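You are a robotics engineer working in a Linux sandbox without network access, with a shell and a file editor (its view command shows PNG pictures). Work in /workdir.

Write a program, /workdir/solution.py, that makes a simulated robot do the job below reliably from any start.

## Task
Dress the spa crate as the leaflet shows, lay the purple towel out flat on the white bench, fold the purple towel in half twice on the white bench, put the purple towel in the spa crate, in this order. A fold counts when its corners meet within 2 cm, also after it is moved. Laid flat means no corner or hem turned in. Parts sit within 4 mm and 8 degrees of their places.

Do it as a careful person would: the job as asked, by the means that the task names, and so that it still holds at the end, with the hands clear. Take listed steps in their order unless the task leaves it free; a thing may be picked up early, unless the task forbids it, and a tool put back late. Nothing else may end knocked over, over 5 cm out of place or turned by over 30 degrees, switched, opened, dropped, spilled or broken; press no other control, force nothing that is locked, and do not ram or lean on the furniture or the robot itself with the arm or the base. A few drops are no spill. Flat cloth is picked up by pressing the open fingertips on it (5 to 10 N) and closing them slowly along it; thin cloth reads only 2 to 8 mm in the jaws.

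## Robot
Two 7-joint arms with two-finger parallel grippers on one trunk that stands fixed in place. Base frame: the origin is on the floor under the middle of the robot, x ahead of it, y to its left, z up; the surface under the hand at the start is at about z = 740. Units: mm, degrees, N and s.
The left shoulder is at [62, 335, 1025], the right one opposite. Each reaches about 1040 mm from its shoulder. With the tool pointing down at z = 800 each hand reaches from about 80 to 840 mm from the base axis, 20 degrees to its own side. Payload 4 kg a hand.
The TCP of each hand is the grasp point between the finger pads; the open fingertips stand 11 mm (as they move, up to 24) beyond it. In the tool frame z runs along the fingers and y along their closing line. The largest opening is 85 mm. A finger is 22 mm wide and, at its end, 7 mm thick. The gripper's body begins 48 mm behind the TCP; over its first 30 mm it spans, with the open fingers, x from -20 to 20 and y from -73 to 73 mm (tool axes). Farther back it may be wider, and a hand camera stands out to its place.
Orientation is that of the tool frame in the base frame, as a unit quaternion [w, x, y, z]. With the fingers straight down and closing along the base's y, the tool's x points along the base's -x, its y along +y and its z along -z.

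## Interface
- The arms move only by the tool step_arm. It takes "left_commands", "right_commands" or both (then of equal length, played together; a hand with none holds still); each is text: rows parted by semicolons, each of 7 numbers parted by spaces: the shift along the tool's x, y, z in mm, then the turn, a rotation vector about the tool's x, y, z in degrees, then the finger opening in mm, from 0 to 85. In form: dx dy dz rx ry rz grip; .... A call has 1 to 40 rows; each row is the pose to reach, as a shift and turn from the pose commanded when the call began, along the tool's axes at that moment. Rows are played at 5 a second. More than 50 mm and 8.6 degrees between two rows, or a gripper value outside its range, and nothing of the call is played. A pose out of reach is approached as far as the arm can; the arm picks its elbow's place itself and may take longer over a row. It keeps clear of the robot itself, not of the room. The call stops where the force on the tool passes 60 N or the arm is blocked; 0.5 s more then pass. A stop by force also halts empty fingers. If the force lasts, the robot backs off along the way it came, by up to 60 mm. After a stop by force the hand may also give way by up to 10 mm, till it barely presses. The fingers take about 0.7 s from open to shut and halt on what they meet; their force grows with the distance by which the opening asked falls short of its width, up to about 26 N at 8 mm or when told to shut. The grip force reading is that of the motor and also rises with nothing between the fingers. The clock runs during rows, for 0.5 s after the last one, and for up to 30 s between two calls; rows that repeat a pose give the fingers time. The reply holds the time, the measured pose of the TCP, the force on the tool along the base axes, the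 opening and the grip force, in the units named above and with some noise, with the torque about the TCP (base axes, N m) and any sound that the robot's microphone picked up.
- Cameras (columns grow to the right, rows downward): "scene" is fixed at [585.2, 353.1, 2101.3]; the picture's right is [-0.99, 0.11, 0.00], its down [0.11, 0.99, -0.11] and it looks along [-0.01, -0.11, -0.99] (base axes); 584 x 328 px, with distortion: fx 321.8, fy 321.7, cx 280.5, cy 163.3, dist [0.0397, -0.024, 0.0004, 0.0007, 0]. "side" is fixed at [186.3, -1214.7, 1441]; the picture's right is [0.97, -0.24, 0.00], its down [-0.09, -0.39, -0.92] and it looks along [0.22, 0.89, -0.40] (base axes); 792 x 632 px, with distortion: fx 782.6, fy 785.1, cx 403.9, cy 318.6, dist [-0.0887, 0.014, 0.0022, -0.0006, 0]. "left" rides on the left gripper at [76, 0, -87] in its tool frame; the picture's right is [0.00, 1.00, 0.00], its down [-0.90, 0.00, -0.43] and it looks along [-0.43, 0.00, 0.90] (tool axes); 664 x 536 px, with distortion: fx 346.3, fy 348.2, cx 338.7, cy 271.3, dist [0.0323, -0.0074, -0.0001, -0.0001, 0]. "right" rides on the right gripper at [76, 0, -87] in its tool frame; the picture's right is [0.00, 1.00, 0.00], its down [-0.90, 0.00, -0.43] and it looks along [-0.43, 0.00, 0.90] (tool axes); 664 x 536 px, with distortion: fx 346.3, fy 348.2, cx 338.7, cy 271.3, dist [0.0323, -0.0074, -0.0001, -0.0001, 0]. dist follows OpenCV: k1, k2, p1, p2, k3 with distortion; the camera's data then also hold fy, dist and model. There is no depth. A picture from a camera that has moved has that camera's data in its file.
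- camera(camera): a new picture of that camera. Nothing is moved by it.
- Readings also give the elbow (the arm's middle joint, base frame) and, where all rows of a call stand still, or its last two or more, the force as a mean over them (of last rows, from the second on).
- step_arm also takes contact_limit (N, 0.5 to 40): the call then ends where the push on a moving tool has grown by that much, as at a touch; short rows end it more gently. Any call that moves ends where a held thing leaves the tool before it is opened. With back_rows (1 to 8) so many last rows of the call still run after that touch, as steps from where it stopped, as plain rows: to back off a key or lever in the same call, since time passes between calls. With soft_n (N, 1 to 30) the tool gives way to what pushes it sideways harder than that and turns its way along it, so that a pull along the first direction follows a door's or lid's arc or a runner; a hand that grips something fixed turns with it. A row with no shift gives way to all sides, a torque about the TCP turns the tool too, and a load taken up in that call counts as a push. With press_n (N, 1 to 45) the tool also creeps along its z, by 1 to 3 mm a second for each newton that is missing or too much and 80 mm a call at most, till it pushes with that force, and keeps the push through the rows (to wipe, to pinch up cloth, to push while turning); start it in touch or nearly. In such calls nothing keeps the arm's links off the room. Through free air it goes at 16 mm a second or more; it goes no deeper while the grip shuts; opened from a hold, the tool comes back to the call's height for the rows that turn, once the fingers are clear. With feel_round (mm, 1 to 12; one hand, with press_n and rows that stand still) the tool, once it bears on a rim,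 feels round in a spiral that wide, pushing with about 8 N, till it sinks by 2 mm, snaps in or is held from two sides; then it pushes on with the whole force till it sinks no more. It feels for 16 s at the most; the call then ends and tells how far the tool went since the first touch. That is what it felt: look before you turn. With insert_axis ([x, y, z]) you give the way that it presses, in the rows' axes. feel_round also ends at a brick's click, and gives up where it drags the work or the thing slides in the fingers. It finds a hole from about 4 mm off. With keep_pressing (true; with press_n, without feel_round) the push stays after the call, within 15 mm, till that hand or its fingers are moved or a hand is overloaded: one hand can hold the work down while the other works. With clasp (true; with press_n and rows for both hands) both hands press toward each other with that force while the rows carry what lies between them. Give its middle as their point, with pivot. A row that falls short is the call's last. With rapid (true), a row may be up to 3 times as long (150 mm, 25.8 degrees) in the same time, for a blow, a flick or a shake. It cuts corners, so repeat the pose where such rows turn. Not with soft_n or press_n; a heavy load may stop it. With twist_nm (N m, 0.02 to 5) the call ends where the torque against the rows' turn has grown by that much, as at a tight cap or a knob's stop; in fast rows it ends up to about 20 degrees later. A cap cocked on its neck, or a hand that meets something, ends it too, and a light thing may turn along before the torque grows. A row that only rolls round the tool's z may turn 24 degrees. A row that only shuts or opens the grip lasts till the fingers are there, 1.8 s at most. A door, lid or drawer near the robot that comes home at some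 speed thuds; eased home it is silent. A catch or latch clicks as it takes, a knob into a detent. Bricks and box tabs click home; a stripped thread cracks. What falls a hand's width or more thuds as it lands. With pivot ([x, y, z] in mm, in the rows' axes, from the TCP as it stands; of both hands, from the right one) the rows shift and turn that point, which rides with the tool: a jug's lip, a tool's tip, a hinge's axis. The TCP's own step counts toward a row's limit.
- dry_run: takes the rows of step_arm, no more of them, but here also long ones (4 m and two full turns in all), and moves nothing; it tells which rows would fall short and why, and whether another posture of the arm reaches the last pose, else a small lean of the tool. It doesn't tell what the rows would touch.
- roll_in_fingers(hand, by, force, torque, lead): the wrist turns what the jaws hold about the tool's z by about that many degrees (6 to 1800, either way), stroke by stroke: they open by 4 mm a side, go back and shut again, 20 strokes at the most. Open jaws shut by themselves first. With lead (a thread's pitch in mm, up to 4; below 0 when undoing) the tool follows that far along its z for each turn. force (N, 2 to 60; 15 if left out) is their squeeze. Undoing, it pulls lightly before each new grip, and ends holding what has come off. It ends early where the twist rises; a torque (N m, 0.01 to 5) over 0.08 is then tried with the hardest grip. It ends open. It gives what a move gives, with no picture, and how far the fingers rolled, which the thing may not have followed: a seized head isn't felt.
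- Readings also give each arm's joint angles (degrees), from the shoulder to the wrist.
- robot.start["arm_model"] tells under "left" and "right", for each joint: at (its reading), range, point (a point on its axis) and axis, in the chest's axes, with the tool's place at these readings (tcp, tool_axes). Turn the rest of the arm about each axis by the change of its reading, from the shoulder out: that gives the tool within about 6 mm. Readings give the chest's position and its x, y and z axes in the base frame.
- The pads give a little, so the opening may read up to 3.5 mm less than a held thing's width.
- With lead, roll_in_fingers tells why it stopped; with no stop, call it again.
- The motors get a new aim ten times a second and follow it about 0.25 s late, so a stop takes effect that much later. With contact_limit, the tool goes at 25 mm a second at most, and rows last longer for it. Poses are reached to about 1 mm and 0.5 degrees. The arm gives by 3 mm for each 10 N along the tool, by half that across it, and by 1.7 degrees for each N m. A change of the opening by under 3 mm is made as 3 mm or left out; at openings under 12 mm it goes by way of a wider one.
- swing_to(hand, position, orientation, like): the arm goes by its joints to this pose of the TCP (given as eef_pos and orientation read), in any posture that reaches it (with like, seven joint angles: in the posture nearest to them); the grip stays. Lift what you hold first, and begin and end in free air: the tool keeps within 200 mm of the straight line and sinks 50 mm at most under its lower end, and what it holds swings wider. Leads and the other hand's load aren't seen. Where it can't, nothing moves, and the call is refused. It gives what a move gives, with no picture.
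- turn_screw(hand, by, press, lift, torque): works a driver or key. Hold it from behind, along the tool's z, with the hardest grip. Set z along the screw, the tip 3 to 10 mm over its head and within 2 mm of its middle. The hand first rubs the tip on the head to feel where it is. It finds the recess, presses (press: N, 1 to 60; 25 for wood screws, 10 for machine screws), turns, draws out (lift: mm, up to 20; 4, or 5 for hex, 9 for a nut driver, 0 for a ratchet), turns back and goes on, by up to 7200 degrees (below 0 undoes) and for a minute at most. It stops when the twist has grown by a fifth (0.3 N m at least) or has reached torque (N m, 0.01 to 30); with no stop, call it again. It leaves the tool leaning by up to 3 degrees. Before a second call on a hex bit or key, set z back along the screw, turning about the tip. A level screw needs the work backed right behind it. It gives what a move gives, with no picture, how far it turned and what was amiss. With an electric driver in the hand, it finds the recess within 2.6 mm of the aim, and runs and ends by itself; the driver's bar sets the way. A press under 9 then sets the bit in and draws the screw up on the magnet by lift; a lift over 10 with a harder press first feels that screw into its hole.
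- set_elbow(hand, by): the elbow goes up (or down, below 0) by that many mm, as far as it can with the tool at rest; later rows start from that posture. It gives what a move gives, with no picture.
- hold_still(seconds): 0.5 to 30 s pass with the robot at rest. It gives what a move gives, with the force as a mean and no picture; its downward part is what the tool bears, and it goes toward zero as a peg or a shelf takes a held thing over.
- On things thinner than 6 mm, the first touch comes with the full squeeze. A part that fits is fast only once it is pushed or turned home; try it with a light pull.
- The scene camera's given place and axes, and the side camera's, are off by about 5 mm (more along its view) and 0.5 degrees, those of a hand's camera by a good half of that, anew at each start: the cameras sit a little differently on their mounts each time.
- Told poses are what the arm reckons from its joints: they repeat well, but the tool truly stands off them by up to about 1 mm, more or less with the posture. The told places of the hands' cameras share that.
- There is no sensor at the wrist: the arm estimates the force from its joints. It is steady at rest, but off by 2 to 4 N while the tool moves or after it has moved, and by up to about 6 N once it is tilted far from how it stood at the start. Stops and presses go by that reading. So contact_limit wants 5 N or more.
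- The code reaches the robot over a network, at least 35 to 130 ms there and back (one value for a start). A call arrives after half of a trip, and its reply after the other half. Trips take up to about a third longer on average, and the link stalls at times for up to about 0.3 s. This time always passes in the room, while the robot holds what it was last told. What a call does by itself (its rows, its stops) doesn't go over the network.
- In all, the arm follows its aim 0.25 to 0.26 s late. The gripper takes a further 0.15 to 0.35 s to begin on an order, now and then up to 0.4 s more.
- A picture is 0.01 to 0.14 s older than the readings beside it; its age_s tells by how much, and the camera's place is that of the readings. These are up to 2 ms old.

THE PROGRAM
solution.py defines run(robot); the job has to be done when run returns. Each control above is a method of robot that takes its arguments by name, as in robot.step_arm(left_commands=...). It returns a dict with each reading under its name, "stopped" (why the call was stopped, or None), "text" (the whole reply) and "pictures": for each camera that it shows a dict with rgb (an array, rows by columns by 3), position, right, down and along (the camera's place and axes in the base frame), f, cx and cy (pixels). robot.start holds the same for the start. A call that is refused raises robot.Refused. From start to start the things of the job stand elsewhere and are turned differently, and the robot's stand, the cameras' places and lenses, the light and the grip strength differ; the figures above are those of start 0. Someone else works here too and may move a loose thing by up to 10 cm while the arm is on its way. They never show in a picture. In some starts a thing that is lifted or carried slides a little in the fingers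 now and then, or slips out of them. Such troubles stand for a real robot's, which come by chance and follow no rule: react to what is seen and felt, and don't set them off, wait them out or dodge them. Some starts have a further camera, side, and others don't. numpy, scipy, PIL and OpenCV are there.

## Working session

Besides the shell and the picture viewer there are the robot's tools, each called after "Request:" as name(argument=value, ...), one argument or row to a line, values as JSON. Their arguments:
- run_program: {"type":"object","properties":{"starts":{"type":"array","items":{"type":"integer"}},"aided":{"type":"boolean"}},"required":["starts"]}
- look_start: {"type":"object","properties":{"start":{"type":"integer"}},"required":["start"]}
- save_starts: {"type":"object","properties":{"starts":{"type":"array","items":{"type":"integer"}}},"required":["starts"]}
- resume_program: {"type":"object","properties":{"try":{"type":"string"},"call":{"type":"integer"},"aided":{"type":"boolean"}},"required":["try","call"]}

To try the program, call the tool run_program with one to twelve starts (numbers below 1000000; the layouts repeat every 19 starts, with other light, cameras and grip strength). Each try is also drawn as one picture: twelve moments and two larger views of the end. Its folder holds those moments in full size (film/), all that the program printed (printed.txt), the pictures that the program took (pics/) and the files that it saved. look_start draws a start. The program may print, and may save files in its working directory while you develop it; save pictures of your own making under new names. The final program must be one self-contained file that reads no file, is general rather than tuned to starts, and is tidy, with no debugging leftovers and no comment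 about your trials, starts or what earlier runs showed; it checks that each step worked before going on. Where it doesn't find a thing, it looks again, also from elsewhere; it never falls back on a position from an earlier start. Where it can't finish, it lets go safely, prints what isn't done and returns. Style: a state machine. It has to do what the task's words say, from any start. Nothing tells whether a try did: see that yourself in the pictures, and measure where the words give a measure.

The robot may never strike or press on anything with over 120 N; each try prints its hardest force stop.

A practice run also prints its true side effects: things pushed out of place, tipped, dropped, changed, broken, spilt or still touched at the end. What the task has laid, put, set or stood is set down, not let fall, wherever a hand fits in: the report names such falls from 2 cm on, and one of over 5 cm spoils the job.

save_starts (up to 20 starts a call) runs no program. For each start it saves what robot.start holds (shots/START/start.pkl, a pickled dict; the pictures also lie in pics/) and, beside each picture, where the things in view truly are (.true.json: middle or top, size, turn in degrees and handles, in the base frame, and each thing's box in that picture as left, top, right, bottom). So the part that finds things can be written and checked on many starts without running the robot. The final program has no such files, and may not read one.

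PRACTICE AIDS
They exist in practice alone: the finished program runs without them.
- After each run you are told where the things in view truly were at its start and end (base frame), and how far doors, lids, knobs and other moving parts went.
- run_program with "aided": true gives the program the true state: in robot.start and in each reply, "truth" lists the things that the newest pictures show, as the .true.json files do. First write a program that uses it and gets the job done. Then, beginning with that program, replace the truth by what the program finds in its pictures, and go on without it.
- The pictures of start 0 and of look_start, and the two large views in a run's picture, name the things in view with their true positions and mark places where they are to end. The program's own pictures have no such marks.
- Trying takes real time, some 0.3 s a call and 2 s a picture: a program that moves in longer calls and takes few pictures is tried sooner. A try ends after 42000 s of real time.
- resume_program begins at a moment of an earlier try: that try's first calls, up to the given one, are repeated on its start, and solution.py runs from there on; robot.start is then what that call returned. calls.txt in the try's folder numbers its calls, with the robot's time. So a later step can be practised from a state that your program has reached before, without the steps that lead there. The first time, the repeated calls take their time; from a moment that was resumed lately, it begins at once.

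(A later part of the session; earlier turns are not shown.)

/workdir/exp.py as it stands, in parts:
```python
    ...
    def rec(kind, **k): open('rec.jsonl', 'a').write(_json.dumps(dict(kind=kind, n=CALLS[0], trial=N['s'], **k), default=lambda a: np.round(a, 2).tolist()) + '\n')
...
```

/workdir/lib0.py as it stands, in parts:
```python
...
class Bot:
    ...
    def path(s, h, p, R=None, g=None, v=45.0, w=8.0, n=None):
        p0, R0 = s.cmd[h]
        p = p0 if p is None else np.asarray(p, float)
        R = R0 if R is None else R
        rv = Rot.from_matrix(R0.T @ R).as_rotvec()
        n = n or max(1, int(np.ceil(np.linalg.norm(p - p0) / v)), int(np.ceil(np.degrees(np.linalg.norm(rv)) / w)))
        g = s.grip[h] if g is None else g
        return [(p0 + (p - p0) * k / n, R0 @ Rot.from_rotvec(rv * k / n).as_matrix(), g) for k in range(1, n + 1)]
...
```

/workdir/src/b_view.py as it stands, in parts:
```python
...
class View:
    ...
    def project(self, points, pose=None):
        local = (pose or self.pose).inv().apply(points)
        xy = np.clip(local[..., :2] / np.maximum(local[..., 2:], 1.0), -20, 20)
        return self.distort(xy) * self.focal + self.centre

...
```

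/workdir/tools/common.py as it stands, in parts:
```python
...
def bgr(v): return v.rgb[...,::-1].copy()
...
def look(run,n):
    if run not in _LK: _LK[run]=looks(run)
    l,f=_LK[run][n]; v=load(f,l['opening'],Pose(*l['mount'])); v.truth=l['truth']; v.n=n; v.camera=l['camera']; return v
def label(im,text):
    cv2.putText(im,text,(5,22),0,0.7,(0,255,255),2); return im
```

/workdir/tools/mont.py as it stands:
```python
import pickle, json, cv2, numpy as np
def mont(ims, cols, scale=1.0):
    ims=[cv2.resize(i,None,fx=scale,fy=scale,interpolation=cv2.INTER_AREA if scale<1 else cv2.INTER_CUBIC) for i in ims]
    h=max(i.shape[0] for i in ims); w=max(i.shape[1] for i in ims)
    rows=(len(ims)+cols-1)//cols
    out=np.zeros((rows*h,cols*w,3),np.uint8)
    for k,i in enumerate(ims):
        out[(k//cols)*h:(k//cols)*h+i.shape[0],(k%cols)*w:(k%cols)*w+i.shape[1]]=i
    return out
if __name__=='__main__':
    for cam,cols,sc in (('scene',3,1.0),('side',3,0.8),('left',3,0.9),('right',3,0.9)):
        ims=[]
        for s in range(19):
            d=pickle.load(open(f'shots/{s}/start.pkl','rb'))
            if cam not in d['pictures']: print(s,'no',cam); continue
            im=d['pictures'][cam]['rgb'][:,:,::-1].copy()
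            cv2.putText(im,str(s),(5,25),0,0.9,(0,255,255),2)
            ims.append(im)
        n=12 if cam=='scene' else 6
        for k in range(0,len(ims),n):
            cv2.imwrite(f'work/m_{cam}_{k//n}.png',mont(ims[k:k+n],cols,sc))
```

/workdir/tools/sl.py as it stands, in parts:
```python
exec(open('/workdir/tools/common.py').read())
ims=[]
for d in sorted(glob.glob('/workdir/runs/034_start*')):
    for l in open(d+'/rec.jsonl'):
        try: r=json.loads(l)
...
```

View /workdir/work/a.png

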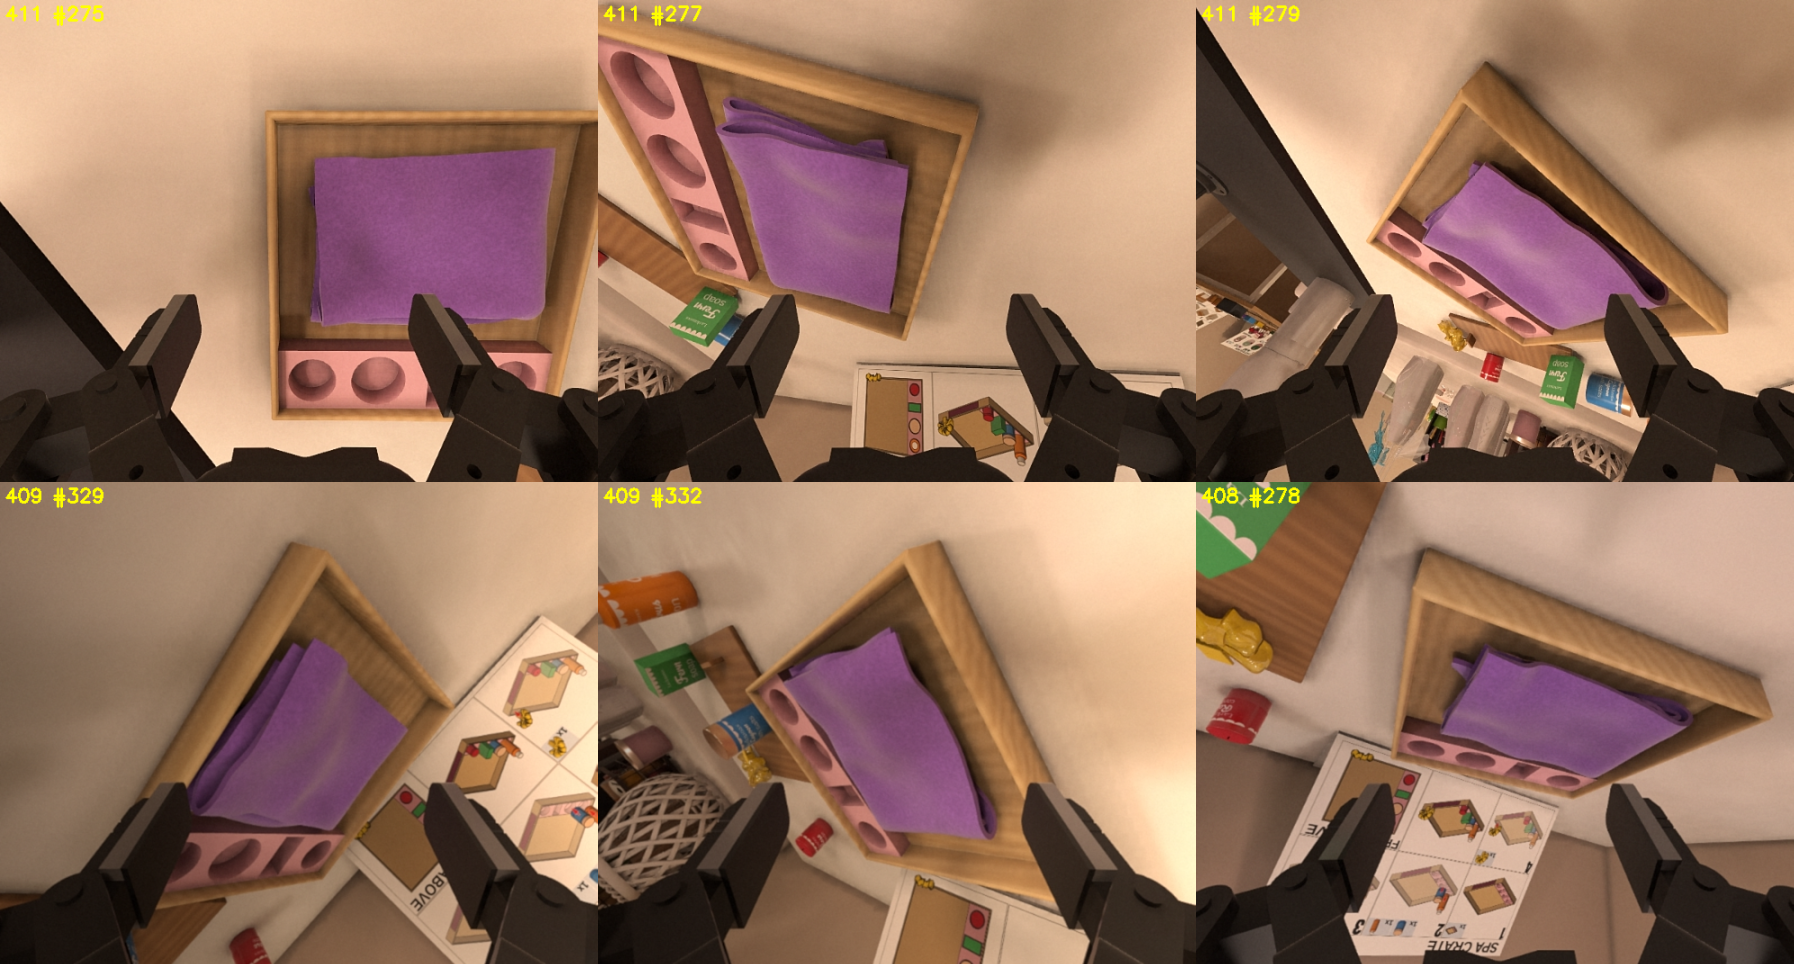

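```bash
cd /workdir; for d in runs/03[012]_start*; do echo "== ${d#runs/}"; grep -E "layers .* f2|^stow |NOOK|^square|^VAR|^fetch" $d/log.txt | sed -E 's/undererr [^ ]+ toperr [^ ]+ //; s/ +/ /g; s/ t=.*//; s/layers #[0-9]+ f2 try0 TRUE//; s/proud.*//' | cut -c1-100 | tr '\n' '|'; echo; done | cut -c1-520
```

```text
== 030_start101
  +1,-8 +6,-6 +4,+1 max 9 z [ 3 9 15 21] |stow #144|VAR 0|stow #158|VAR 5|stow #172|VAR 10|stow #186|VAR 15|stow #200|VAR 4|stow #214|VAR 9|stow #228|VAR 14|stow #243|VAR 3|stow #257|VAR 99|  +16,-34 +24,-43 +36,-28 max 49 z [10 19 8 18] |
== 030_start102
  +2,+1 -8,+4 -16,-6 max 19 z [ 3 8 15 21] |stow #140|VAR 7|stow #154|VAR 12|stow #168|VAR 1|stow #182|VAR 6|stow #196|VAR 11|stow #210|VAR 0|stow #224|VAR 5|stow #238|VAR 10|stow #252|VAR 99|  -7,-11 -35,-9 -36,-20 max 41 z [ 8 14 20 26] |
== 030_start103
  +9,+1 +19,+1 +4,+1 max 19 z [ 3 8 14 29] |stow #132|VAR 14|stow #146|VAR 3|stow #160|VAR 8|stow #175|VAR 13|stow #189|VAR 2|stow #203|VAR 7|stow #217|VAR 12|stow #231|VAR 1|stow #246|VAR 99|  +9,-6 +21,-11 +17,-13 max 23 z [ 8 11 13 21] |
== 030_start104

== 030_start105
  +6,-2 +2,-8 -13,-8 max 20 z [ 3 8 19 26] |stow #178|VAR 14|stow #192|VAR 3|stow #206|VAR 8|stow #220|VAR 13|stow #234|VAR 2|stow #248|VAR 7|stow #262|VAR 12|stow #276|VAR 99|  -13,-2 +15,-10 +16,-10 max 30 z [20 8 12 31] |
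== 030_start107
  +1,+2 +4,-7 +1,+2 max 10 z [ 5 12 15 19] |stow #214|VAR 5|stow #228|VAR 10|stow #242|VAR 99|  -8,+1 +16,-16 +21,-4 max 30 z [ 8 14 12 21] |
== 030_start109
  +4,+8 +15,+1 +1,+10 max 17 z [ 3 9 16 19] |stow #211|VAR 12|stow #225|VAR 1|stow #240|VAR 6|stow #255|VAR 11|stow #270|VAR 0|stow #285|VAR 99|  +5,+3 +17,-6 +2,+17 max 27 z [ 8 12 15 19] |
== 030_start112
  +4,-1 +5,-0 -10,+11 max 19 z [ 3 9 15 19] |stow #146|VAR 3|stow #160|VAR 8|stow #174|VAR 13|stow #188|VAR 2|stow #202|VAR 7|stow #216|VAR 12|stow #231|VAR 1|stow #245|VAR 6|stow #260|VAR 99|  +44,-10 +49,-11 +33,+11 max 50 z [13 14 23 36] |
== 030_start113
  +4,-4 +7,-1 +3,-10 max 10 z [ 3 9 15 21] |stow #196|VAR 12|stow #210|VAR 1|stow #224|VAR 6|stow #238|VAR 11|stow #252|VAR 0|stow #267|VAR 99|  +21,-10 +12,-8 +11,-14 max 23 z [ 8 10 18 24] |
== 030_start115
  +3,+2 +11,-1 -3,-0 max 14 z [ 3 9 18 21] |stow #169|VAR 3|stow #183|VAR 8|stow #197|VAR 13|stow #211|VAR 2|stow #225|VAR 7|stow #239|VAR 12|stow #254|VAR 99|  +27,+2 +35,-13 +30,-3 max 38 z [ 8 12 10 33] |
== 030_start117
  -5,-5 +4,-6 -13,+9 max 22 z [ 3 9 14 20] |stow #146|VAR 10|stow #160|VAR 15|stow #174|VAR 4|stow #188|VAR 9|stow #202|VAR 14|stow #216|VAR 3|stow #230|VAR 8|stow #244|VAR 13|stow #258|VAR 99|  +8,-26 +17,-27 +13,-13 max 32 z [ 8 10 12 23] |
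== 030_start118
  +2,+2 +10,+8 -1,+5 max 13 z [ 3 9 15 20] |stow #158|VAR 1|stow #172|VAR 6|stow #186|VAR 11|stow #200|VAR 0|stow #214|VAR 5|stow #229|VAR 10|stow #243|VAR 15|stow #257|VAR 4|stow #271|VAR 99|  +22,-14 +22,-14 +11,-14 max 26 z [ 8 8 16 36] |
== 031_start201

== 031_start202

== 031_start203

== 031_start204

== 031_start205
  +3,-8 +12,-12 -0,-10 max 17 z [ 6 10 16 23] |stow #394|square_up #407|  -4,-5 +13,-6 -7,+4 max 23 z [ 9 14 17 24] | NOOK laid max 23 -18,-40,9 -23,-44,14 -24,-27,17 -14,-48,24 mid [-100. -117. 19.] crate [539.0, 124|  -5,-4 +1,-8 +6,+4 max 13 z [ 8 19 13 45] | NOOK d=0 max 13 -19,-3,8 -24,-8,19 -28,-3,13 -15,3,45 mid [-88. -81. 21.] crate [539.0, 124.0] 170.|  -5,-4 +1,-8 +19,+6 max 26 z [ 8 20 13 43] | NOOK d=10 max 26 -19,-3,8 -24,-8,20 -28,-3,13 -14,16,43 mid [-80. -75. 22.] crate [539.0, 124.0] 17|  -3,-6 +1,
== 031_start206
  +1,-5 +7,+0 -5,-5 max 13 z [ 4 9 17 21] |stow #331|square_up #344|  +17,-3 +21,+8 +7,+8 max 23 z [ 8 9 10 27] | NOOK laid max 23 -27,-55,8 -31,-38,9 -20,-33,10 -19,-48,27 mid [-106. -121. 17.] crate [513.0, 131.|  +5,-7 +10,+4 +10,+11 max 19 z [11 8 8 36] | NOOK d=0 max 19 -18,-13,11 -25,-8,8 -14,-3,8 -7,-3,36 mid [-89. -84. 19.] crate [513.0, 130.0] 161.|  +4,-8 +9,+3 +20,+15 max 27 z [11 8 8 39] | NOOK d=10 max 27 -17,-11,11 -25,-8,8 -14,-3,8 -3,8,39 mid [-79. -78. 20.] crate [513.0, 130.0] 161.|  +4,-8 +8,+3 +
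== 031_start207
  +9,-5 -15,+4 -7,-8 max 26 z [ 4 10 19 21] |stow #340|square_up #353|  +14,-7 -7,+1 +1,-12 max 22 z [14 12 35 36] | NOOK laid max 22 -22,-38,14 -29,-24,12 -20,-45,35 -34,-37,36 mid [ -96. -126. 18.] crate [594.0, 72|  +14,-9 -13,+1 -8,-6 max 29 z [ 8 14 22 26] | NOOK d=0 max 29 -10,-18,8 -19,-4,14 -9,-31,22 -16,-26,26 mid [ -86. -112. 17.] crate [594.0, 72.0] |  +14,-9 -13,+1 -8,-5 max 29 z [ 8 14 22 26] | NOOK d=10 max 29 -10,-18,8 -19,-4,14 -9,-31,22 -15,-26,26 mid [ -86. -112. 17.] crate [594.0, 72.0]|  +14,-9 
== 031_start208

== 031_start209

== 031_start210
  +0,-5 +6,-6 -4,-1 max 11 z [ 3 12 17 23] |stow #302|square_up #315|  +1,-13 +15,-13 +1,+1 max 20 z [ 8 14 15 26] | NOOK laid max 20 -23,-41,8 -36,-40,14 -36,-26,15 -22,-40,26 mid [ -97. -127. 17.] crate [499.0, 94.|  -4,-13 +2,-15 +2,+3 max 18 z [ 8 14 10 32] | NOOK d=0 max 18 -7,-5,8 -20,-9,14 -22,-3,10 -4,-3,32 mid [-77. -92. 19.] crate [499.0, 94.0] 95.0|  -4,-12 +1,-15 +1,+4 max 19 z [ 8 13 10 31] | NOOK d=10 max 19 -6,-4,8 -18,-8,13 -21,-3,10 -2,-4,31 mid [-72. -86. 19.] crate [499.0, 94.0] 95.0|  -5,-12 +0,
== 031_start211
  +6,+9 +24,-5 +10,+3 max 25 z [ 3 8 10 20] |stow #355|square_up #368|  -23,+34 -4,+23 -7,+34 max 41 z [ 8 18 8 35] | NOOK laid max 41 -57,-43,8 -23,-65,18 -34,-47,8 -23,-50,35 mid [-110. -128. 20.] crate [527.0, 111.|  -11,+35 -2,+24 -0,+33 max 37 z [ 8 18 8 36] | NOOK d=0 max 37 -47,-2,8 -12,-12,18 -23,-3,8 -15,-2,36 mid [-91. -89. 20.] crate [527.0, 111.0] -10|  -7,+36 -2,+24 -0,+33 max 37 z [ 7 19 9 36] | NOOK d=10 max 37 -47,-2,7 -11,-9,19 -23,-3,9 -15,-2,36 mid [-86. -84. 21.] crate [527.0, 111.0] -10|  -7,+3
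== 031_start213
  +3,-2 -14,-4 -14,-3 max 17 z [ 3 8 19 31] |stow #328|square_up #341|  -9,-1 -22,-9 -19,-7 max 23 z [ 8 20 30 36] | NOOK laid max 23 -15,-21,8 -17,-30,20 -24,-43,30 -22,-40,36 mid [ -84. -129. 19.] crate [499.0, 68.|  +1,+0 -11,-6 -10,+1 max 13 z [ 8 14 23 29] | NOOK d=0 max 13 -3,-5,8 -3,-4,14 -9,-16,23 -2,-15,29 mid [ -73. -102. 18.] crate [499.0, 68.0] -88.|  +1,-1 -11,-7 -9,-0 max 13 z [ 8 14 23 29] | NOOK d=10 max 13 -2,-5,8 -3,-4,14 -9,-16,23 -2,-14,29 mid [ -72. -102. 18.] crate [499.0, 68.0] -88|  +2,-1 -1
== 032_start214
  +7,+4 +5,+6 -3,+4 max 10 z [ 3 8 14 21] |stow #165|square_up #178|  +7,+6 +7,+9 +3,+2 max 11 z [ 8 12 21 27] | NOOK seen max 11 -35,-22,8 -28,-15,12 -25,-15,21 -32,-19,27 crate [538.0, 99.0] -170.0|  +6,+6 +5,+7 -0,+7 max 9 z [ 8 11 21 28] | NOOK seen max 9 -10,-8,8 -4,-2,11 -3,-3,21 -3,-8,28 crate [538.0, 99.0] -170.0|fetch #198|
== 032_start215
  +2,+2 +5,-3 -4,-11 max 15 z [ 4 9 18 22] |stow #158|square_up #171|  -15,+10 -9,+22 -19,+16 max 25 z [16 8 24 34] | NOOK seen max 25 -43,-20,16 -33,-35,8 -21,-28,24 -27,-39,34 crate [567.0, 71.0] 86.0|  -7,+7 -1,+14 -5,+13 max 14 z [20 8 23 47] | NOOK seen max 14 -19,-3,20 -12,-10,8 -5,-4,23 -6,-8,47 crate [567.0, 71.0] 86.0|fetch #191|
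== 032_start216
  +2,-3 -8,+13 -11,+14 max 22 z [ 3 9 8 18] |stow #176|square_up #189|  +12,-1 +12,+8 +8,+10 max 14 z [ 8 8 17 23] | NOOK seen max 14 -31,-45,8 -32,-33,8 -23,-33,17 -21,-37,23 crate [532.0, 115.0] 174.0|  +10,-4 +10,+7 +8,+8 max 12 z [ 8 8 13 23] | NOOK seen max 12 -15,-13,8 -19,-4,8 -8,-4,13 -7,-6,23 crate [532.0, 115.0] 174.0|fetch #210|
== 032_start217
  +7,-6 +9,+5 +0,+1 max 11 z [ 3 7 14 23] |stow #150|square_up #163|  +7,-0 +10,+8 +1,-6 max 17 z [ 8 13 17 37] | NOOK seen max 17 -29,-28,8 -29,-20,13 -20,-17,17 -34,-27,37 crate [499.0, 97.0] -168.0|  +7,-0 +9,+3 +1,+1 max 9 z [ 8 13 18 33] | NOOK seen max 9 -6,-12,8 -6,-5,13 -3,-4,18 -5,-11,33 crate [499.0, 97.0] -168.0|fetch #183|
== 032_start218
  +7,+1 +5,+4 -1,+2 max 8 z [ 3 9 16 21] |stow #127|square_up #140|  -4,+9 -1,+10 -11,+8 max 14 z [ 8 14 20 25] | NOOK seen max 14 -23,-28,8 -14,-32,14 -13,-29,20 -15,-39,25 crate [583.0, 104.0] -162.0|  -1,+10 -1,+11 -1,+10 max 11 z [ 8 13 19 30] | NOOK seen max 11 -21,-2,8 -11,-4,13 -9,-3,19 -11,-4,30 crate [583.0, 104.0] -162.0|fetch #160|
== 032_start219
  +11,+17 +12,+17 -6,+16 max 21 z [14 10 32 35] |stow #151|square_up #164|  -5,+29 -10,+27 -27,+29 max 39 z [ 8 9 16 26] | NOOK seen max 39 -44,-20,8 -16,-25,9 -17,-30,16 -15,-47,26 crate [634.0, 65.0] 102.0|  -0,+29 -0,+30 -15,+36 max 39 z [ 8 9 23 56] | NOOK seen max 39 -39,-2,8 -11,-2,9 -10,-2,23 -4,-17,56 crate [634.0, 65.0] 102.0|fetch #180|
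== 032_start220
  +4,+1 +7,+5 -4,+6 max 11 z [ 4 10 16 21] |stow #180|square_up #193|  +9,+1 +8,+9 +1,-4 max 15 z [ 8 13 18 31] | NOOK seen max 15 -25,-34,8 -24,-25,13 -16,-26,18 -29,-33,31 crate [596.0, 105.0] -180.0|  +9,+1 +9,+9 -0,-0 max 13 z [ 8 10 15 29] | NOOK seen max 13 -14,-11,8 -13,-2,10 -5,-2,15 -14,-11,29 crate [596.0, 105.0] -180.0|fetch #214|
== 032_start222
  +3,-4 +2,-0 -2,+7 max 11 z [ 3 8 14 24] |stow #164|square_up #177|  +147,-20 +151,-12 +148,+3 max 152 z [11 8 9 13] | NOOK seen max 152 -15,-194,11 -33,-48,8 -25,-43,9 -11,-46,13 crate [438.0, 106.0] 150.0|fetch #190|
== 032_start224
  -1,+12 -9,+19 -17,+11 max 21 z [ 3 8 14 23] |stow #148|square_up #161|  +23,+21 +17,+32 +16,+28 max 36 z [ 8 8 8 17] | NOOK seen max 36 -53,-53,8 -32,-30,8 -22,-36,8 -26,-37,17 crate [540.0, 124.0] 170.0|  +25,+14 +23,+26 +18,+26 max 35 z [ 8 8 10 17] | NOOK seen max 35 -35,-28,8 -21,-3,8 -9,-5,10 -9,-10,17 crate [540.0, 124.0] 170.0|fetch #184|
== 032_start225
  +0,+0 +2,-5 +2,-11 max 11 z [ 3 9 15 21] |stow #141|square_up #154|  +3,+12 +6,+9 +16,+17 max 23 z [ 8 10 16 10] | NOOK seen max 23 -35,-53,8 -24,-50,10 -27,-47,16 -19,-36,10 crate [513.0, 129.0] 161.0|  +7,+9 +10,+7 +18,+13 max 22 z [ 8 8 13 9] | NOOK seen max 22 -25,-22,8 -16,-15,8 -18,-13,13 -12,-4,9 crate [513.0, 129.0] 161.0|fetch #176|
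== 032_start226
  +4,+0 +7,+2 -3,-2 max 11 z [ 3 9 15 21] |stow #173|square_up #186|  -19,+3 -2,+5 -4,+0 max 19 z [16 27 40 51] | NOOK seen max 19 -42,-23,16 -38,-42,27 -37,-25,40 -42,-27,51 crate [592.0, 72.0] 89.0|  -19,+0 +1,+6 -9,+6 max 21 z [13 23 40 52] | NOOK seen max 21 -3,-12,13 -3,-31,23 3,-11,40 3,-21,52 crate [592.0, 72.0] 89.0|fetch #207|
== 032_start228
  -3,+7 +3,+6 -14,+1 max 17 z [ 4 8 16 22] |stow #239|square_up #253|  -1,+22 +8,+24 -15,+28 max 32 z [ 9 8 20 32] | NOOK seen max 32 -51,-32,9 -29,-33,8 -27,-24,20 -23,-47,32 crate [465.0, 143.0] 110.0|  -9,+21 +1,+12 -7,+22 max 23 z [ 8 12 16 46] | NOOK seen max 23 -35,-3,8 -13,-12,12 -23,-2,16 -13,-10,46 crate [465.0, 143.0] 110.0|
```

```bash
cd /workdir; cat > tools/sl2.py <<'E'
exec(open('/workdir/tools/common.py').read())
ims=[];chs=[]
for d in sorted(glob.glob('/workdir/runs/034_start*')):
    for l in open(d+'/rec.jsonl'):
        try: r=json.loads(l)
        except: continue
        if r['kind']!='slant' or (d[-3:],r['n']) not in [('408',276),('408',278),('411',277),('411',279),('409',329),('409',332),('416',298),('415',191),('408',161),('403',128)]: continue
        v=look(os.path.basename(d),r['n']); k=np.array(r['k']); px=v.project(k); c=px.mean(0).astype(int)
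        S=4; W=48
        cut=lambda im: im[c[1]-W:c[1]+W,c[0]-W:c[0]+W]
        im=cut(bgr(v)); im=(np.clip(im/ np.percentile(im,80),0,1)**0.7*255).astype(np.uint8)
        im=cv2.resize(im,None,fx=S,fy=S,interpolation=cv2.INTER_CUBIC)
        t=v.tones; g=cut(t['blue']+t['red']); g=np.clip(g/1.6*255,0,255).astype(np.uint8); g=cv2.cvtColor(cv2.resize(g,None,fx=S,fy=S,interpolation=cv2.INTER_CUBIC),cv2.COLOR_GRAY2BGR)
        for p,col in zip(px,[(0,0,255),(0,255,0),(255,255,0),(0,255,255)]):
            q=((p-c+W+0.5)*S).astype(int); cv2.circle(g,tuple(map(int,q)),2,col,-1)
        ims.append(label(im,d[-3:]+' #%d'%r['n'])); chs.append(g)
cv2.imwrite('/workdir/work/a.png',mont(ims[:5]+chs[:5]+ims[5:]+chs[5:],5,0.9))
E
python tools/sl2.py
```

```text
(no output)
```

View /workdir/work/a.png

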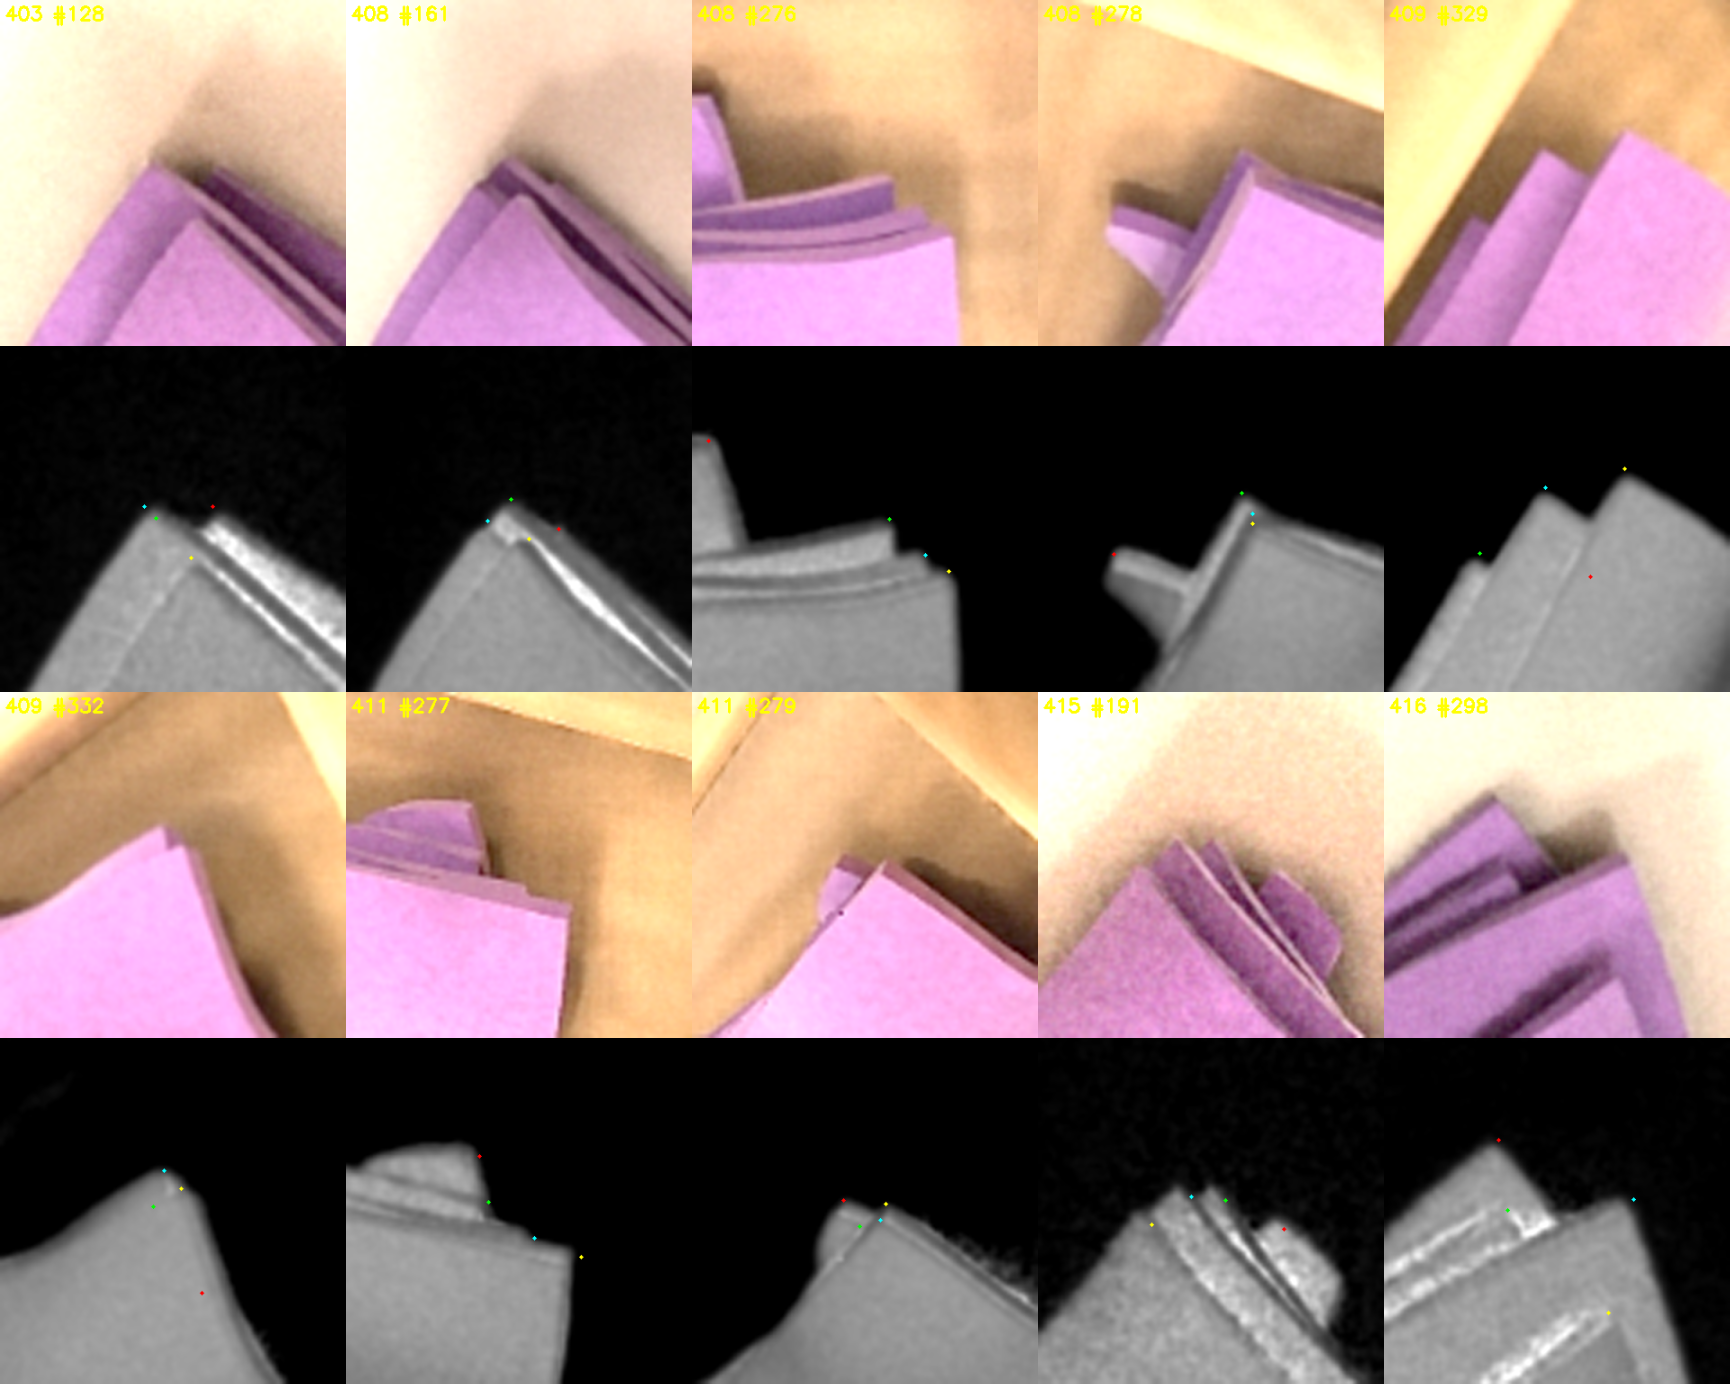

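```bash
cd /workdir; sed -n 1,135p src/e_plan.py; grep -n "BOW" src/d_parts.py | head; grep -n "def seat" -A12 src/d_parts.py
```

```text
# ---------------------------------------------------------------- what stands where

CLEAR_Z = BENCH_Z + 130


class Solid:
    """A box, or a cylinder about its z."""

    def __init__(self, pose, half, round_=False):
        self.pose, self.half, self.round = pose, np.asarray(half, float), round_

    @staticmethod
    def span(frame, low, high):
        return Solid(frame @ Pose(np.add(low, high) / 2), np.subtract(high, low) / 2)

    def distance(self, points):
        local = np.abs((points - self.pose.p) @ self.pose.R)
        if self.round:
            local = np.stack([np.hypot(local[..., 0], local[..., 1]), local[..., 2]], -1)
        over = local - self.half[-local.shape[-1]:]
        return norm(np.maximum(over, 0)) + np.minimum(over.max(-1), 0)

    def corners(self):
        return self.pose.apply(box_corners(-self.half, self.half))


BENCH = Solid.span(Pose(), (198, -400, 0), (978, 780, BENCH_Z))
SURROUNDINGS = [Solid.span(Pose(), (980, -2000, 0), (2000, 2000, 3000)),
                Solid.span(Pose(), (-1000, 790, 0), (2000, 2000, 3000)),
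                Solid.span(Pose(), (-1000, -2000, 0), (2000, -590, 1150)),
                Solid.span(Pose(), (-200, -430, 0), (150, 430, 1500))]


def part_solids(part, pose):
    if part is BOW:
        return [Solid.span(pose, (-39, -12, -19), (39, 14, 32)), Solid.span(pose, (-8, -5, -35), (8, 8, 0))]
    if part is BOTTLE:
        return [Solid(pose @ Pose((0, 0, -10)), (20, 20, 45), True), Solid(pose, (13, 13, 55), True)]
    return [Solid(pose, part.half, part.round)]


class Scene:
    """What has been found so far."""

    def __init__(self):
        self.crate = self.board = self.leaflet = self.towel = None
        self.loose, self.seated = {}, {}

    def place_of(self, part):
        return self.crate @ self.seated[part] if part in self.seated else self.loose.get(part)

    def crate_holds(self, points, margin=0):
        return (np.abs(self.crate.inv().apply(points)[..., :2]) < CRATE_HALF + margin).all()

    def surfaces(self, place):
        """The heights over the bench on which a part may rest there."""
        return (FLOOR, POCKET_FLOOR, INSERT_TOP) if self.crate_holds(place) else (0, BOARD_TOP)

    def things(self, without=None):
        """The solids on the bench."""
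        solids = [self.towel] if self.towel else []
        if self.leaflet:
            solids.append(Solid(self.leaflet @ Pose(on_leaflet([(0, 150)])[0], turn((1, 0, 0), 57.5)), (220, 160, 10)))
        if self.board:
            solids += [Solid.span(self.board, (-70, -115, 0), (70, 115, BOARD_TOP)),
                       Solid.span(self.board, (-17, -90, 0), (17, -79, 26))]
        if self.crate:
            (x, y), spans = CRATE_HALF, []
            spans += [((-x, -y, 0), (x, y, FLOOR)), ((-x, -y, 0), (INSERT_EDGE, y, INSERT_TOP))]
            spans += [((u, -y, 0), (u + WALL, y, RIM)) for u in (-x, x - WALL)]
            spans += [((-x, v, 0), (x, v + WALL, RIM)) for v in (-y, y - WALL)]
            solids += [Solid.span(self.crate, *span) for span in spans]
        for part in PARTS:
            if part is not without and self.place_of(part):
                solids += part_solids(part, self.place_of(part))
        return solids

    def solids(self, without=None):
        return [BENCH, *SURROUNDINGS, *self.things(without)]


FINGER_BALLS = 14


def hand_balls(opening):
    """Balls that fill the hand, the fingers' first: their middles in the tool's frame, and their radii."""
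    half, tip = np.asarray(opening) / 2, tip_reach(np.asarray(opening))
    finger = [(x, half + 4, tip - 3.5, 4) for x in (-7.5, 0, 7.5)]
    finger += [(x, half + r, tip - back, r) for x in (-5, 5) for back, r in ((16, 6.5), (30, 8))]
    sides = [(0, half + 13, tip - 48, 17), (0, 44 + half / 5, -65, 24), (0, 22, -68, 22), (81, 12, -97, 30)]
    balls = [(x, side * y, z, r) for group in (finger, sides) for x, y, z, r in group for side in (1, -1)]
    balls += [(0, 0, -68, 22), (50, 0, -125, 28)] + [(0, 0, z, 50) for z in range(-120, -330, -50)]
    return (np.stack([np.stack(np.broadcast_arrays(x, y, z, half)[:3], -1) for x, y, z, _ in balls], -2),
            np.array([ball[3] for ball in balls]))


def clearance(tools, opening, solids, first=0):
    """How far the hand keeps from the solids, up to 40 mm."""
    middles, radii = hand_balls(opening)
    points, room = tools.apply(middles)[..., first:, :], np.full(tools.p.shape[:-1], 40.0)
    for solid in solids:
        if room.size and solid.distance(tools.p).min() < 420:
            room = np.minimum(room, (solid.distance(points) - radii[first:]).min(-1))
    return room


# ---------------------------------------------------------------- choosing grasps and views

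class Grasps:
    """The ways to take a part as it rests: tool poses in the part's frame, the widths taken and each one's worth."""

    def __init__(self, part, pose):
        up = pose.R[2]
        if part is BOW:
            sides, leans, lifts = (90, -90), np.arange(-130.0, 131, 5), (9,)
        else:
            sides = bearing(up) + np.arange(0.0, 360, 15) if part.round else np.arange(0.0, 360, 90)
            leans, lifts = np.arange(-127.5, 128, 7.5), (0,) if up[2] > 0.7 else (0, 6, 12)
        side, lean, hold, lift = np.array(list(product(sides, leans, part.holds, lifts))).T
        tool = Pose(hold[:, None] * UP + lift[:, None] * up, tool_axes(side, lean))
        width = 2 * (np.full(len(side), part.half[0]) if part.round else np.abs(tool.R[:, :, 1]) @ part.half)
        on_pad = tool.inv().apply(np.arange(-part.half[2], part.hull[:, 2].max(), 1.0)[:, None] * UP)
        depth = tip_reach(width)[:, None] - on_pad[..., 2]
        bearing_length = ((np.abs(on_pad[..., 0]) < 10) & (depth > 2) & (depth < 36)).sum(1)
        worth = np.minimum(bearing_length, 26) - 0.2 * hold
        if part is BOW:
            worth = 20 - np.minimum(0.4 * np.abs(np.abs(lean) - 25), 8)
        keep = (np.abs(tool.R[:, :, 1] @ up) < 0.32) & (tool.R[:, :, 2] @ up < -0.42) & (bearing_length >= 11)
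        keep &= clearance(tool, width, part_solids(part, Pose()), FINGER_BALLS + 2) > 0
        ways = list(zip(tool.p[keep], tool.R[keep], width[keep], worth[keep], np.abs(lean[keep]) < (38 if part is BOW else 61)))
        if abs(up[2]) < 0.3 and part in (JAR, CANDLE, SOAP):
            for end, roll in product((UP, -UP), np.arange(-30.0, 31, 10)):
                down = -turn(UP, roll) @ unit(up * [1, 1, 0])
20:        if self is BOW:
21:            return [(axes, height) for tilt, height in BOW_RESTS for axes in yaws @ turn((1, 0, 0), tilt)]
41:        if self is BOW:
53:BOW_HULL = [(7, 7, -36), (-7, 7, -36), (6, -5, -35), (-8, -4, -35), (36, 8, -21), (-34, 11, -17),
57:BOW_RESTS = (80, 13.0), (-82, 14.0)
66:BOW = Part("bow", "yellow", (79, 35, 70), BOW_HULL, (BOW_HULL, np.zeros((len(BOW_HULL), 3))), None, (0,))
67:PARTS = (JAR, BOTTLE, CANDLE, SOAP, BOW)
198:    if part is BOW:
218:    if part is BOW:
39:    def seat(self):
40-        """Its place in the crate's frame."""
41-        if self is BOW:
42-            return Pose((100.0, WALL / 2 - CRATE_HALF[1], 59.0))
43-        return Pose((POCKET_X, POCKETS[self.name][0], POCKET_FLOOR + self.half[2]))
44-
45-
46-def rims(*circles):
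47-    """Points and normals of circles given by radius, height and the normal's angle over the level."""
48-    return (np.vstack([radius * WAYS + z * UP for radius, z, _ in circles]),
49-            np.vstack([np.cos(np.radians(a)) * WAYS + np.sin(np.radians(a)) * UP for _, _, a in circles]))
50-
51-
```

```bash
cd /workdir; cat src/f_rig.py; cat work/mock2.py; cat build.sh
```

```text
# ---------------------------------------------------------------- moving

PARKS = {"left": Pose((430, 540, 1100), tool_axes(10, 12)), "right": Pose((440, -370, 1100), tool_axes(15, 12))}


class Rig:
    """The robot's controls in terms of poses in the base frame."""

    def __init__(self, robot):
        self.robot = robot
        self.reading = dict(robot.start)
        chest = np.array(robot.start["chest position"], float)
        self.arms = {hand: Arm(robot.start["arm_model"][hand], chest) for hand in HANDS}
        self.grip = {hand: min(85.0, self.opening(hand)) for hand in HANDS}
        self.mount = {hand: Pose() for hand in HANDS}
        self.white, self.fell_short = {}, False

    def pose(self, hand):
        w, x, y, z = self.reading[hand + "_orientation"]
        return Pose(self.reading[hand + "_eef_pos"], Rotation.from_quat([x, y, z, w]).as_matrix())

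    def opening(self, hand):
        return self.reading[hand + "_opening"]

    def force(self, hand):
        return np.array(self.reading[hand + "_force"], float)

    def joints(self, hand):
        return np.array(self.reading[hand + "_joint angles"], float)

    def swivel(self, hand):
        angles = np.arange(-120.0, 121.0, 3.0)
        elbows = [self.arms[hand].solve(self.pose(hand), angle)[2] for angle in angles]
        return angles[np.argmin(norm(np.array(elbows) - self.reading[hand + "_elbow"]))]

    def look(self, camera):
        picture = self.robot.camera(camera=camera)["pictures"][camera]
        rider = (self.mount[camera], self.pose(camera), self.opening(camera)) if camera in HANDS else ()
        view = View(picture, *rider, white=self.white.get(camera))
        self.white[camera] = view.white
        return view

    def note(self, reply):
        self.reading.update(reply)
        return reply["stopped"]

    def play(self, rows, **options):
        """Plays {hand: [(pose, opening), ...]}; gives the reason of a stop, or None."""
        count = max(len(track) for track in rows.values())
        origin = {hand: self.pose(hand) for hand in rows}
        for first in range(0, count, 40):
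            commands = {}
            for hand, track in rows.items():
                track = (track + track[-1:] * count)[first:min(count, first + 40)]
                back = origin[hand].inv()
                steps = [(back @ pose, grip) for pose, grip in track]
                commands[hand + "_commands"] = "; ".join(
                    " ".join("%.2f" % v for v in (*step.p, *rotvec(step.R), grip)) for step, grip in steps)
                origin[hand], self.grip[hand] = track[-1]
            stopped = self.note(self.robot.step_arm(**commands, **options))
            self.fell_short = "out of reach" in self.reading["text"]
            if stopped or self.fell_short:
                return stopped or "out of reach"
        return None

    def track(self, hand, poses, grip=None, step=45.0, swing=8.0, start=None):
        """Rows that lead through the poses, each of at most `step` mm and `swing` degrees."""
        grip = self.grip[hand] if grip is None else grip
        rows, last = [], start or self.pose(hand)
        for pose in poses:
            count = int(np.ceil(max(norm(pose.p - last.p) / step, norm(rotvec(last.R.T @ pose.R)) / swing, 1e-6)))
            rows += [(between(last, pose, k / count), grip) for k in range(1, count + 1)]
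            last = pose
        return rows

    def move(self, hand, *poses, grip=None, step=45.0, swing=8.0, rest=0, **options):
        rows = self.track(hand, poses, grip, step, swing)
        return self.play({hand: rows + rows[-1:] * rest}, **options)

    def together(self, paths, step=25.0, **options):
        """Leads the hands through {hand: [pose, ...]}, so that they reach their poses at the same times."""
        rows, last = {hand: [] for hand in paths}, {hand: self.pose(hand) for hand in paths}
        for leg in zip(*paths.values()):
            count = max(len(self.track(hand, [pose], step=step, start=last[hand])) for hand, pose in zip(paths, leg))
            for hand, pose in zip(paths, leg):
                rows[hand] += [(between(last[hand], pose, k / count), self.grip[hand]) for k in range(1, count + 1)]
                last[hand] = pose
        return self.play(rows, **options)

    def shift(self, hand, by, **options):
        return self.move(hand, self.pose(hand).moved(by), **options)

    def set_grip(self, hand, grip, rows=1, **options):
        """Takes the fingers to an opening, evenly over so many rows."""
        here = self.pose(hand)
        widths = np.linspace(min(85.0, self.opening(hand)), grip, rows + 1)[1:]
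        return self.play({hand: [(here, max(0.0, width)) for width in widths]}, **options)

    def sweep(self, hand, start, goal, solids):
        """Poses from start to goal, by the roll and the detour that keep the joints free and the hand clear."""
        arm, axis = self.arms[hand], np.cross(start.R[:, 2], goal.R[:, 2])
        lean = unit(axis) * angle_between(start.R[:, 2], goal.R[:, 2])
        roll = rotvec((from_rotvec(lean) @ start.R).T @ goal.R)[2]
        middle = (start.p + goal.p) / 2
        outward = unit(at(middle - arm.shoulder, 0))
        inward = (at(arm.shoulder + 520 * outward, middle[2]) - middle) * 0.7
        upright = np.cross(unit(start.R[:, 2] + goal.R[:, 2]), unit(0.4 * outward - UP)) * 57
        options = []
        for whole, bulge, swing in product((roll, roll - 360 * np.sign(roll)), (0 * UP, inward), (0 * UP, upright)):
            count = int(np.ceil(max((norm(goal.p - start.p) + 2 * norm(bulge)) / 45,
                                    (np.hypot(norm(lean), whole) + 2 * norm(swing)) / 8, 1e-6)))
            share = np.linspace(0, 1, count + 1)[:, None]
            arc = np.sin(np.pi * share)
            path = Pose(start.p + share * (goal.p - start.p) + arc * bulge,
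                        from_rotvec(arc * swing) @ from_rotvec(share * lean) @ start.R @ from_rotvec(share * whole * UP))
            last = np.unwrap(arm.solve(path)[0][:, 6], period=360)
            last += 360 * np.round((self.joints(hand)[6] - last[0]) / 360)
            ease = np.minimum(arm.ease(path), 160 - np.abs(last))[count // 6:]
            room = clearance(path, self.grip[hand], solids)
            options.append((min(ease.min(), 14) + 3 * min(room.min(), 15) - 0.15 * count, path))
        path = max(options, key=lambda option: option[0])[1]
        return [path[k] for k in range(1, len(path.p))]

    def route(self, hand, goal, height, solids, grip=None, step=45.0):
        """Rows up to a height, across and down to the goal."""
        here = self.pose(hand)
        start, end = here.at_height(max(here.p[2], height)), goal.at_height(max(goal.p[2], height))
        poses = [start] * int(start.p[2] > here.p[2] + 1) + self.sweep(hand, start, end, solids)
        return self.track(hand, poses + [goal] * int(end.p[2] > goal.p[2] + 1), grip, step + 0.1, 8.1)

    def swing(self, hand, goal):
        """Goes by the joints into the usual posture, elbow up; tells whether it did."""
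        x, y, z, w = Rotation.from_matrix(goal.R).as_quat().tolist()
        try:
            return not self.note(self.robot.swing_to(hand=hand, position=goal.p.tolist(), orientation=[w, x, y, z],
                                                     like=self.arms[hand].solve(goal)[0].tolist()))
        except self.robot.Refused:
            return False

    def raise_elbows(self, *hands):
        for hand in hands:
            if abs(self.swivel(hand)) > 20 and self.pose(hand).p[2] > BENCH_Z + 90:
                self.note(self.robot.set_elbow(hand=hand, by=200))

    def travel(self, goals, height, solids, grip=None, step=45.0):
        """Takes each hand to its goal over everything lower than the height; tells whether they got there."""
        self.raise_elbows(*goals)
        stopped = self.play({hand: self.route(hand, goal, height, solids, grip, step) for hand, goal in goals.items()})
        if self.fell_short:
            for hand, goal in goals.items():
                if not self.is_at(hand, goal):
                    self.move(hand, self.pose(hand).at_height(max(self.pose(hand).p[2], 1020)))
                    self.swing(hand, PARKS[hand])
                    stopped = self.play({hand: self.route(hand, goal, height, solids, grip, step)})
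        return (not stopped or self.fell_short) and all(self.is_at(hand, goal) for hand, goal in goals.items())

    def is_at(self, hand, goal):
        miss = goal.inv() @ self.pose(hand)
        return norm(miss.p) < 6 and norm(rotvec(miss.R)) < 3
import os,sys,pickle,shutil
d='/workdir/work/099_start%s'%sys.argv[1]; shutil.rmtree(d,ignore_errors=True); os.makedirs(d); os.chdir(d)
exec(open('/workdir/solution.py').read())
class R:
    start=pickle.load(open('/workdir/shots/0/start.pkl','rb'))
    class Refused(Exception): pass
def play(self,rows,**k):
    for hand,tr in rows.items():
        last=self.pose(hand)
        for p,g in tr:
            assert norm(p.p-last.p)<50.1 and norm(rotvec(last.R.T@p.R))<8.7 and 0<=g<=85,(hand,p.p,last.p,g); last=p
        x,y,z,w=Rotation.from_matrix(last.R).as_quat(); self.reading[hand+'_eef_pos']=last.p; self.reading[hand+'_orientation']=[w,x,y,z]
        self.grip[hand]=g; self.reading[hand+'_opening']=max(g,13.); self.reading[hand+'_joint angles']=self.arms[hand].solve(last)[0]
    self.robot.t+=0.5+0.2*max(map(len,rows.values()))
Rig.play=play; Rig.look=lambda s,c: None; Rig.raise_elbows=lambda *a: None
class P:
    box=(Pose((560,480,740)),np.array([147.,218]))
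    def corner(s,w): return np.array([633,589,740.])
    def mismatch(*a): return 0
KNOWN['purple towel']=dict(own_corners=[[633,589,743],[630,585,748],[635,583,754],[629,590,761]],lies_open=.25,top_z=765,centre=[560,480,750])
def layers(self,m,floor=0): m.top=m.under.copy(); return np.array([5.,2.])
Folder.see_layers=layers; Lookout.watch_crate=lambda *a: None; Lookout.crate_has_moved=lambda *a: False
def towel_only(job):
    sc=job.scene; sc.crate=Pose((520,110,740),turn(UP,float(sys.argv[2]))); sc.seated={p:p.seat() for p in PARTS}; job.folds=2; job.outline=P()
    KNOWN['spa crate']=dict(centre=[520,110,758],yaw=float(sys.argv[2]))
    job.rig.play({h:job.rig.track(h,[PARKS[h]]) for h in HANDS}) if False else None
    return lambda: job.stow
Folder.study=lambda s: s.stow
run(R()); print(open('log.txt').read()[-2600:])
#!/bin/bash
# build.sh file... : solution.py = library + given files
cat src/[a-w]_*.py "$@" > solution.py && python3 -m pyflakes solution.py 2>/dev/null; python3 -c "import ast;ast.parse(open('solution.py').read())"
```

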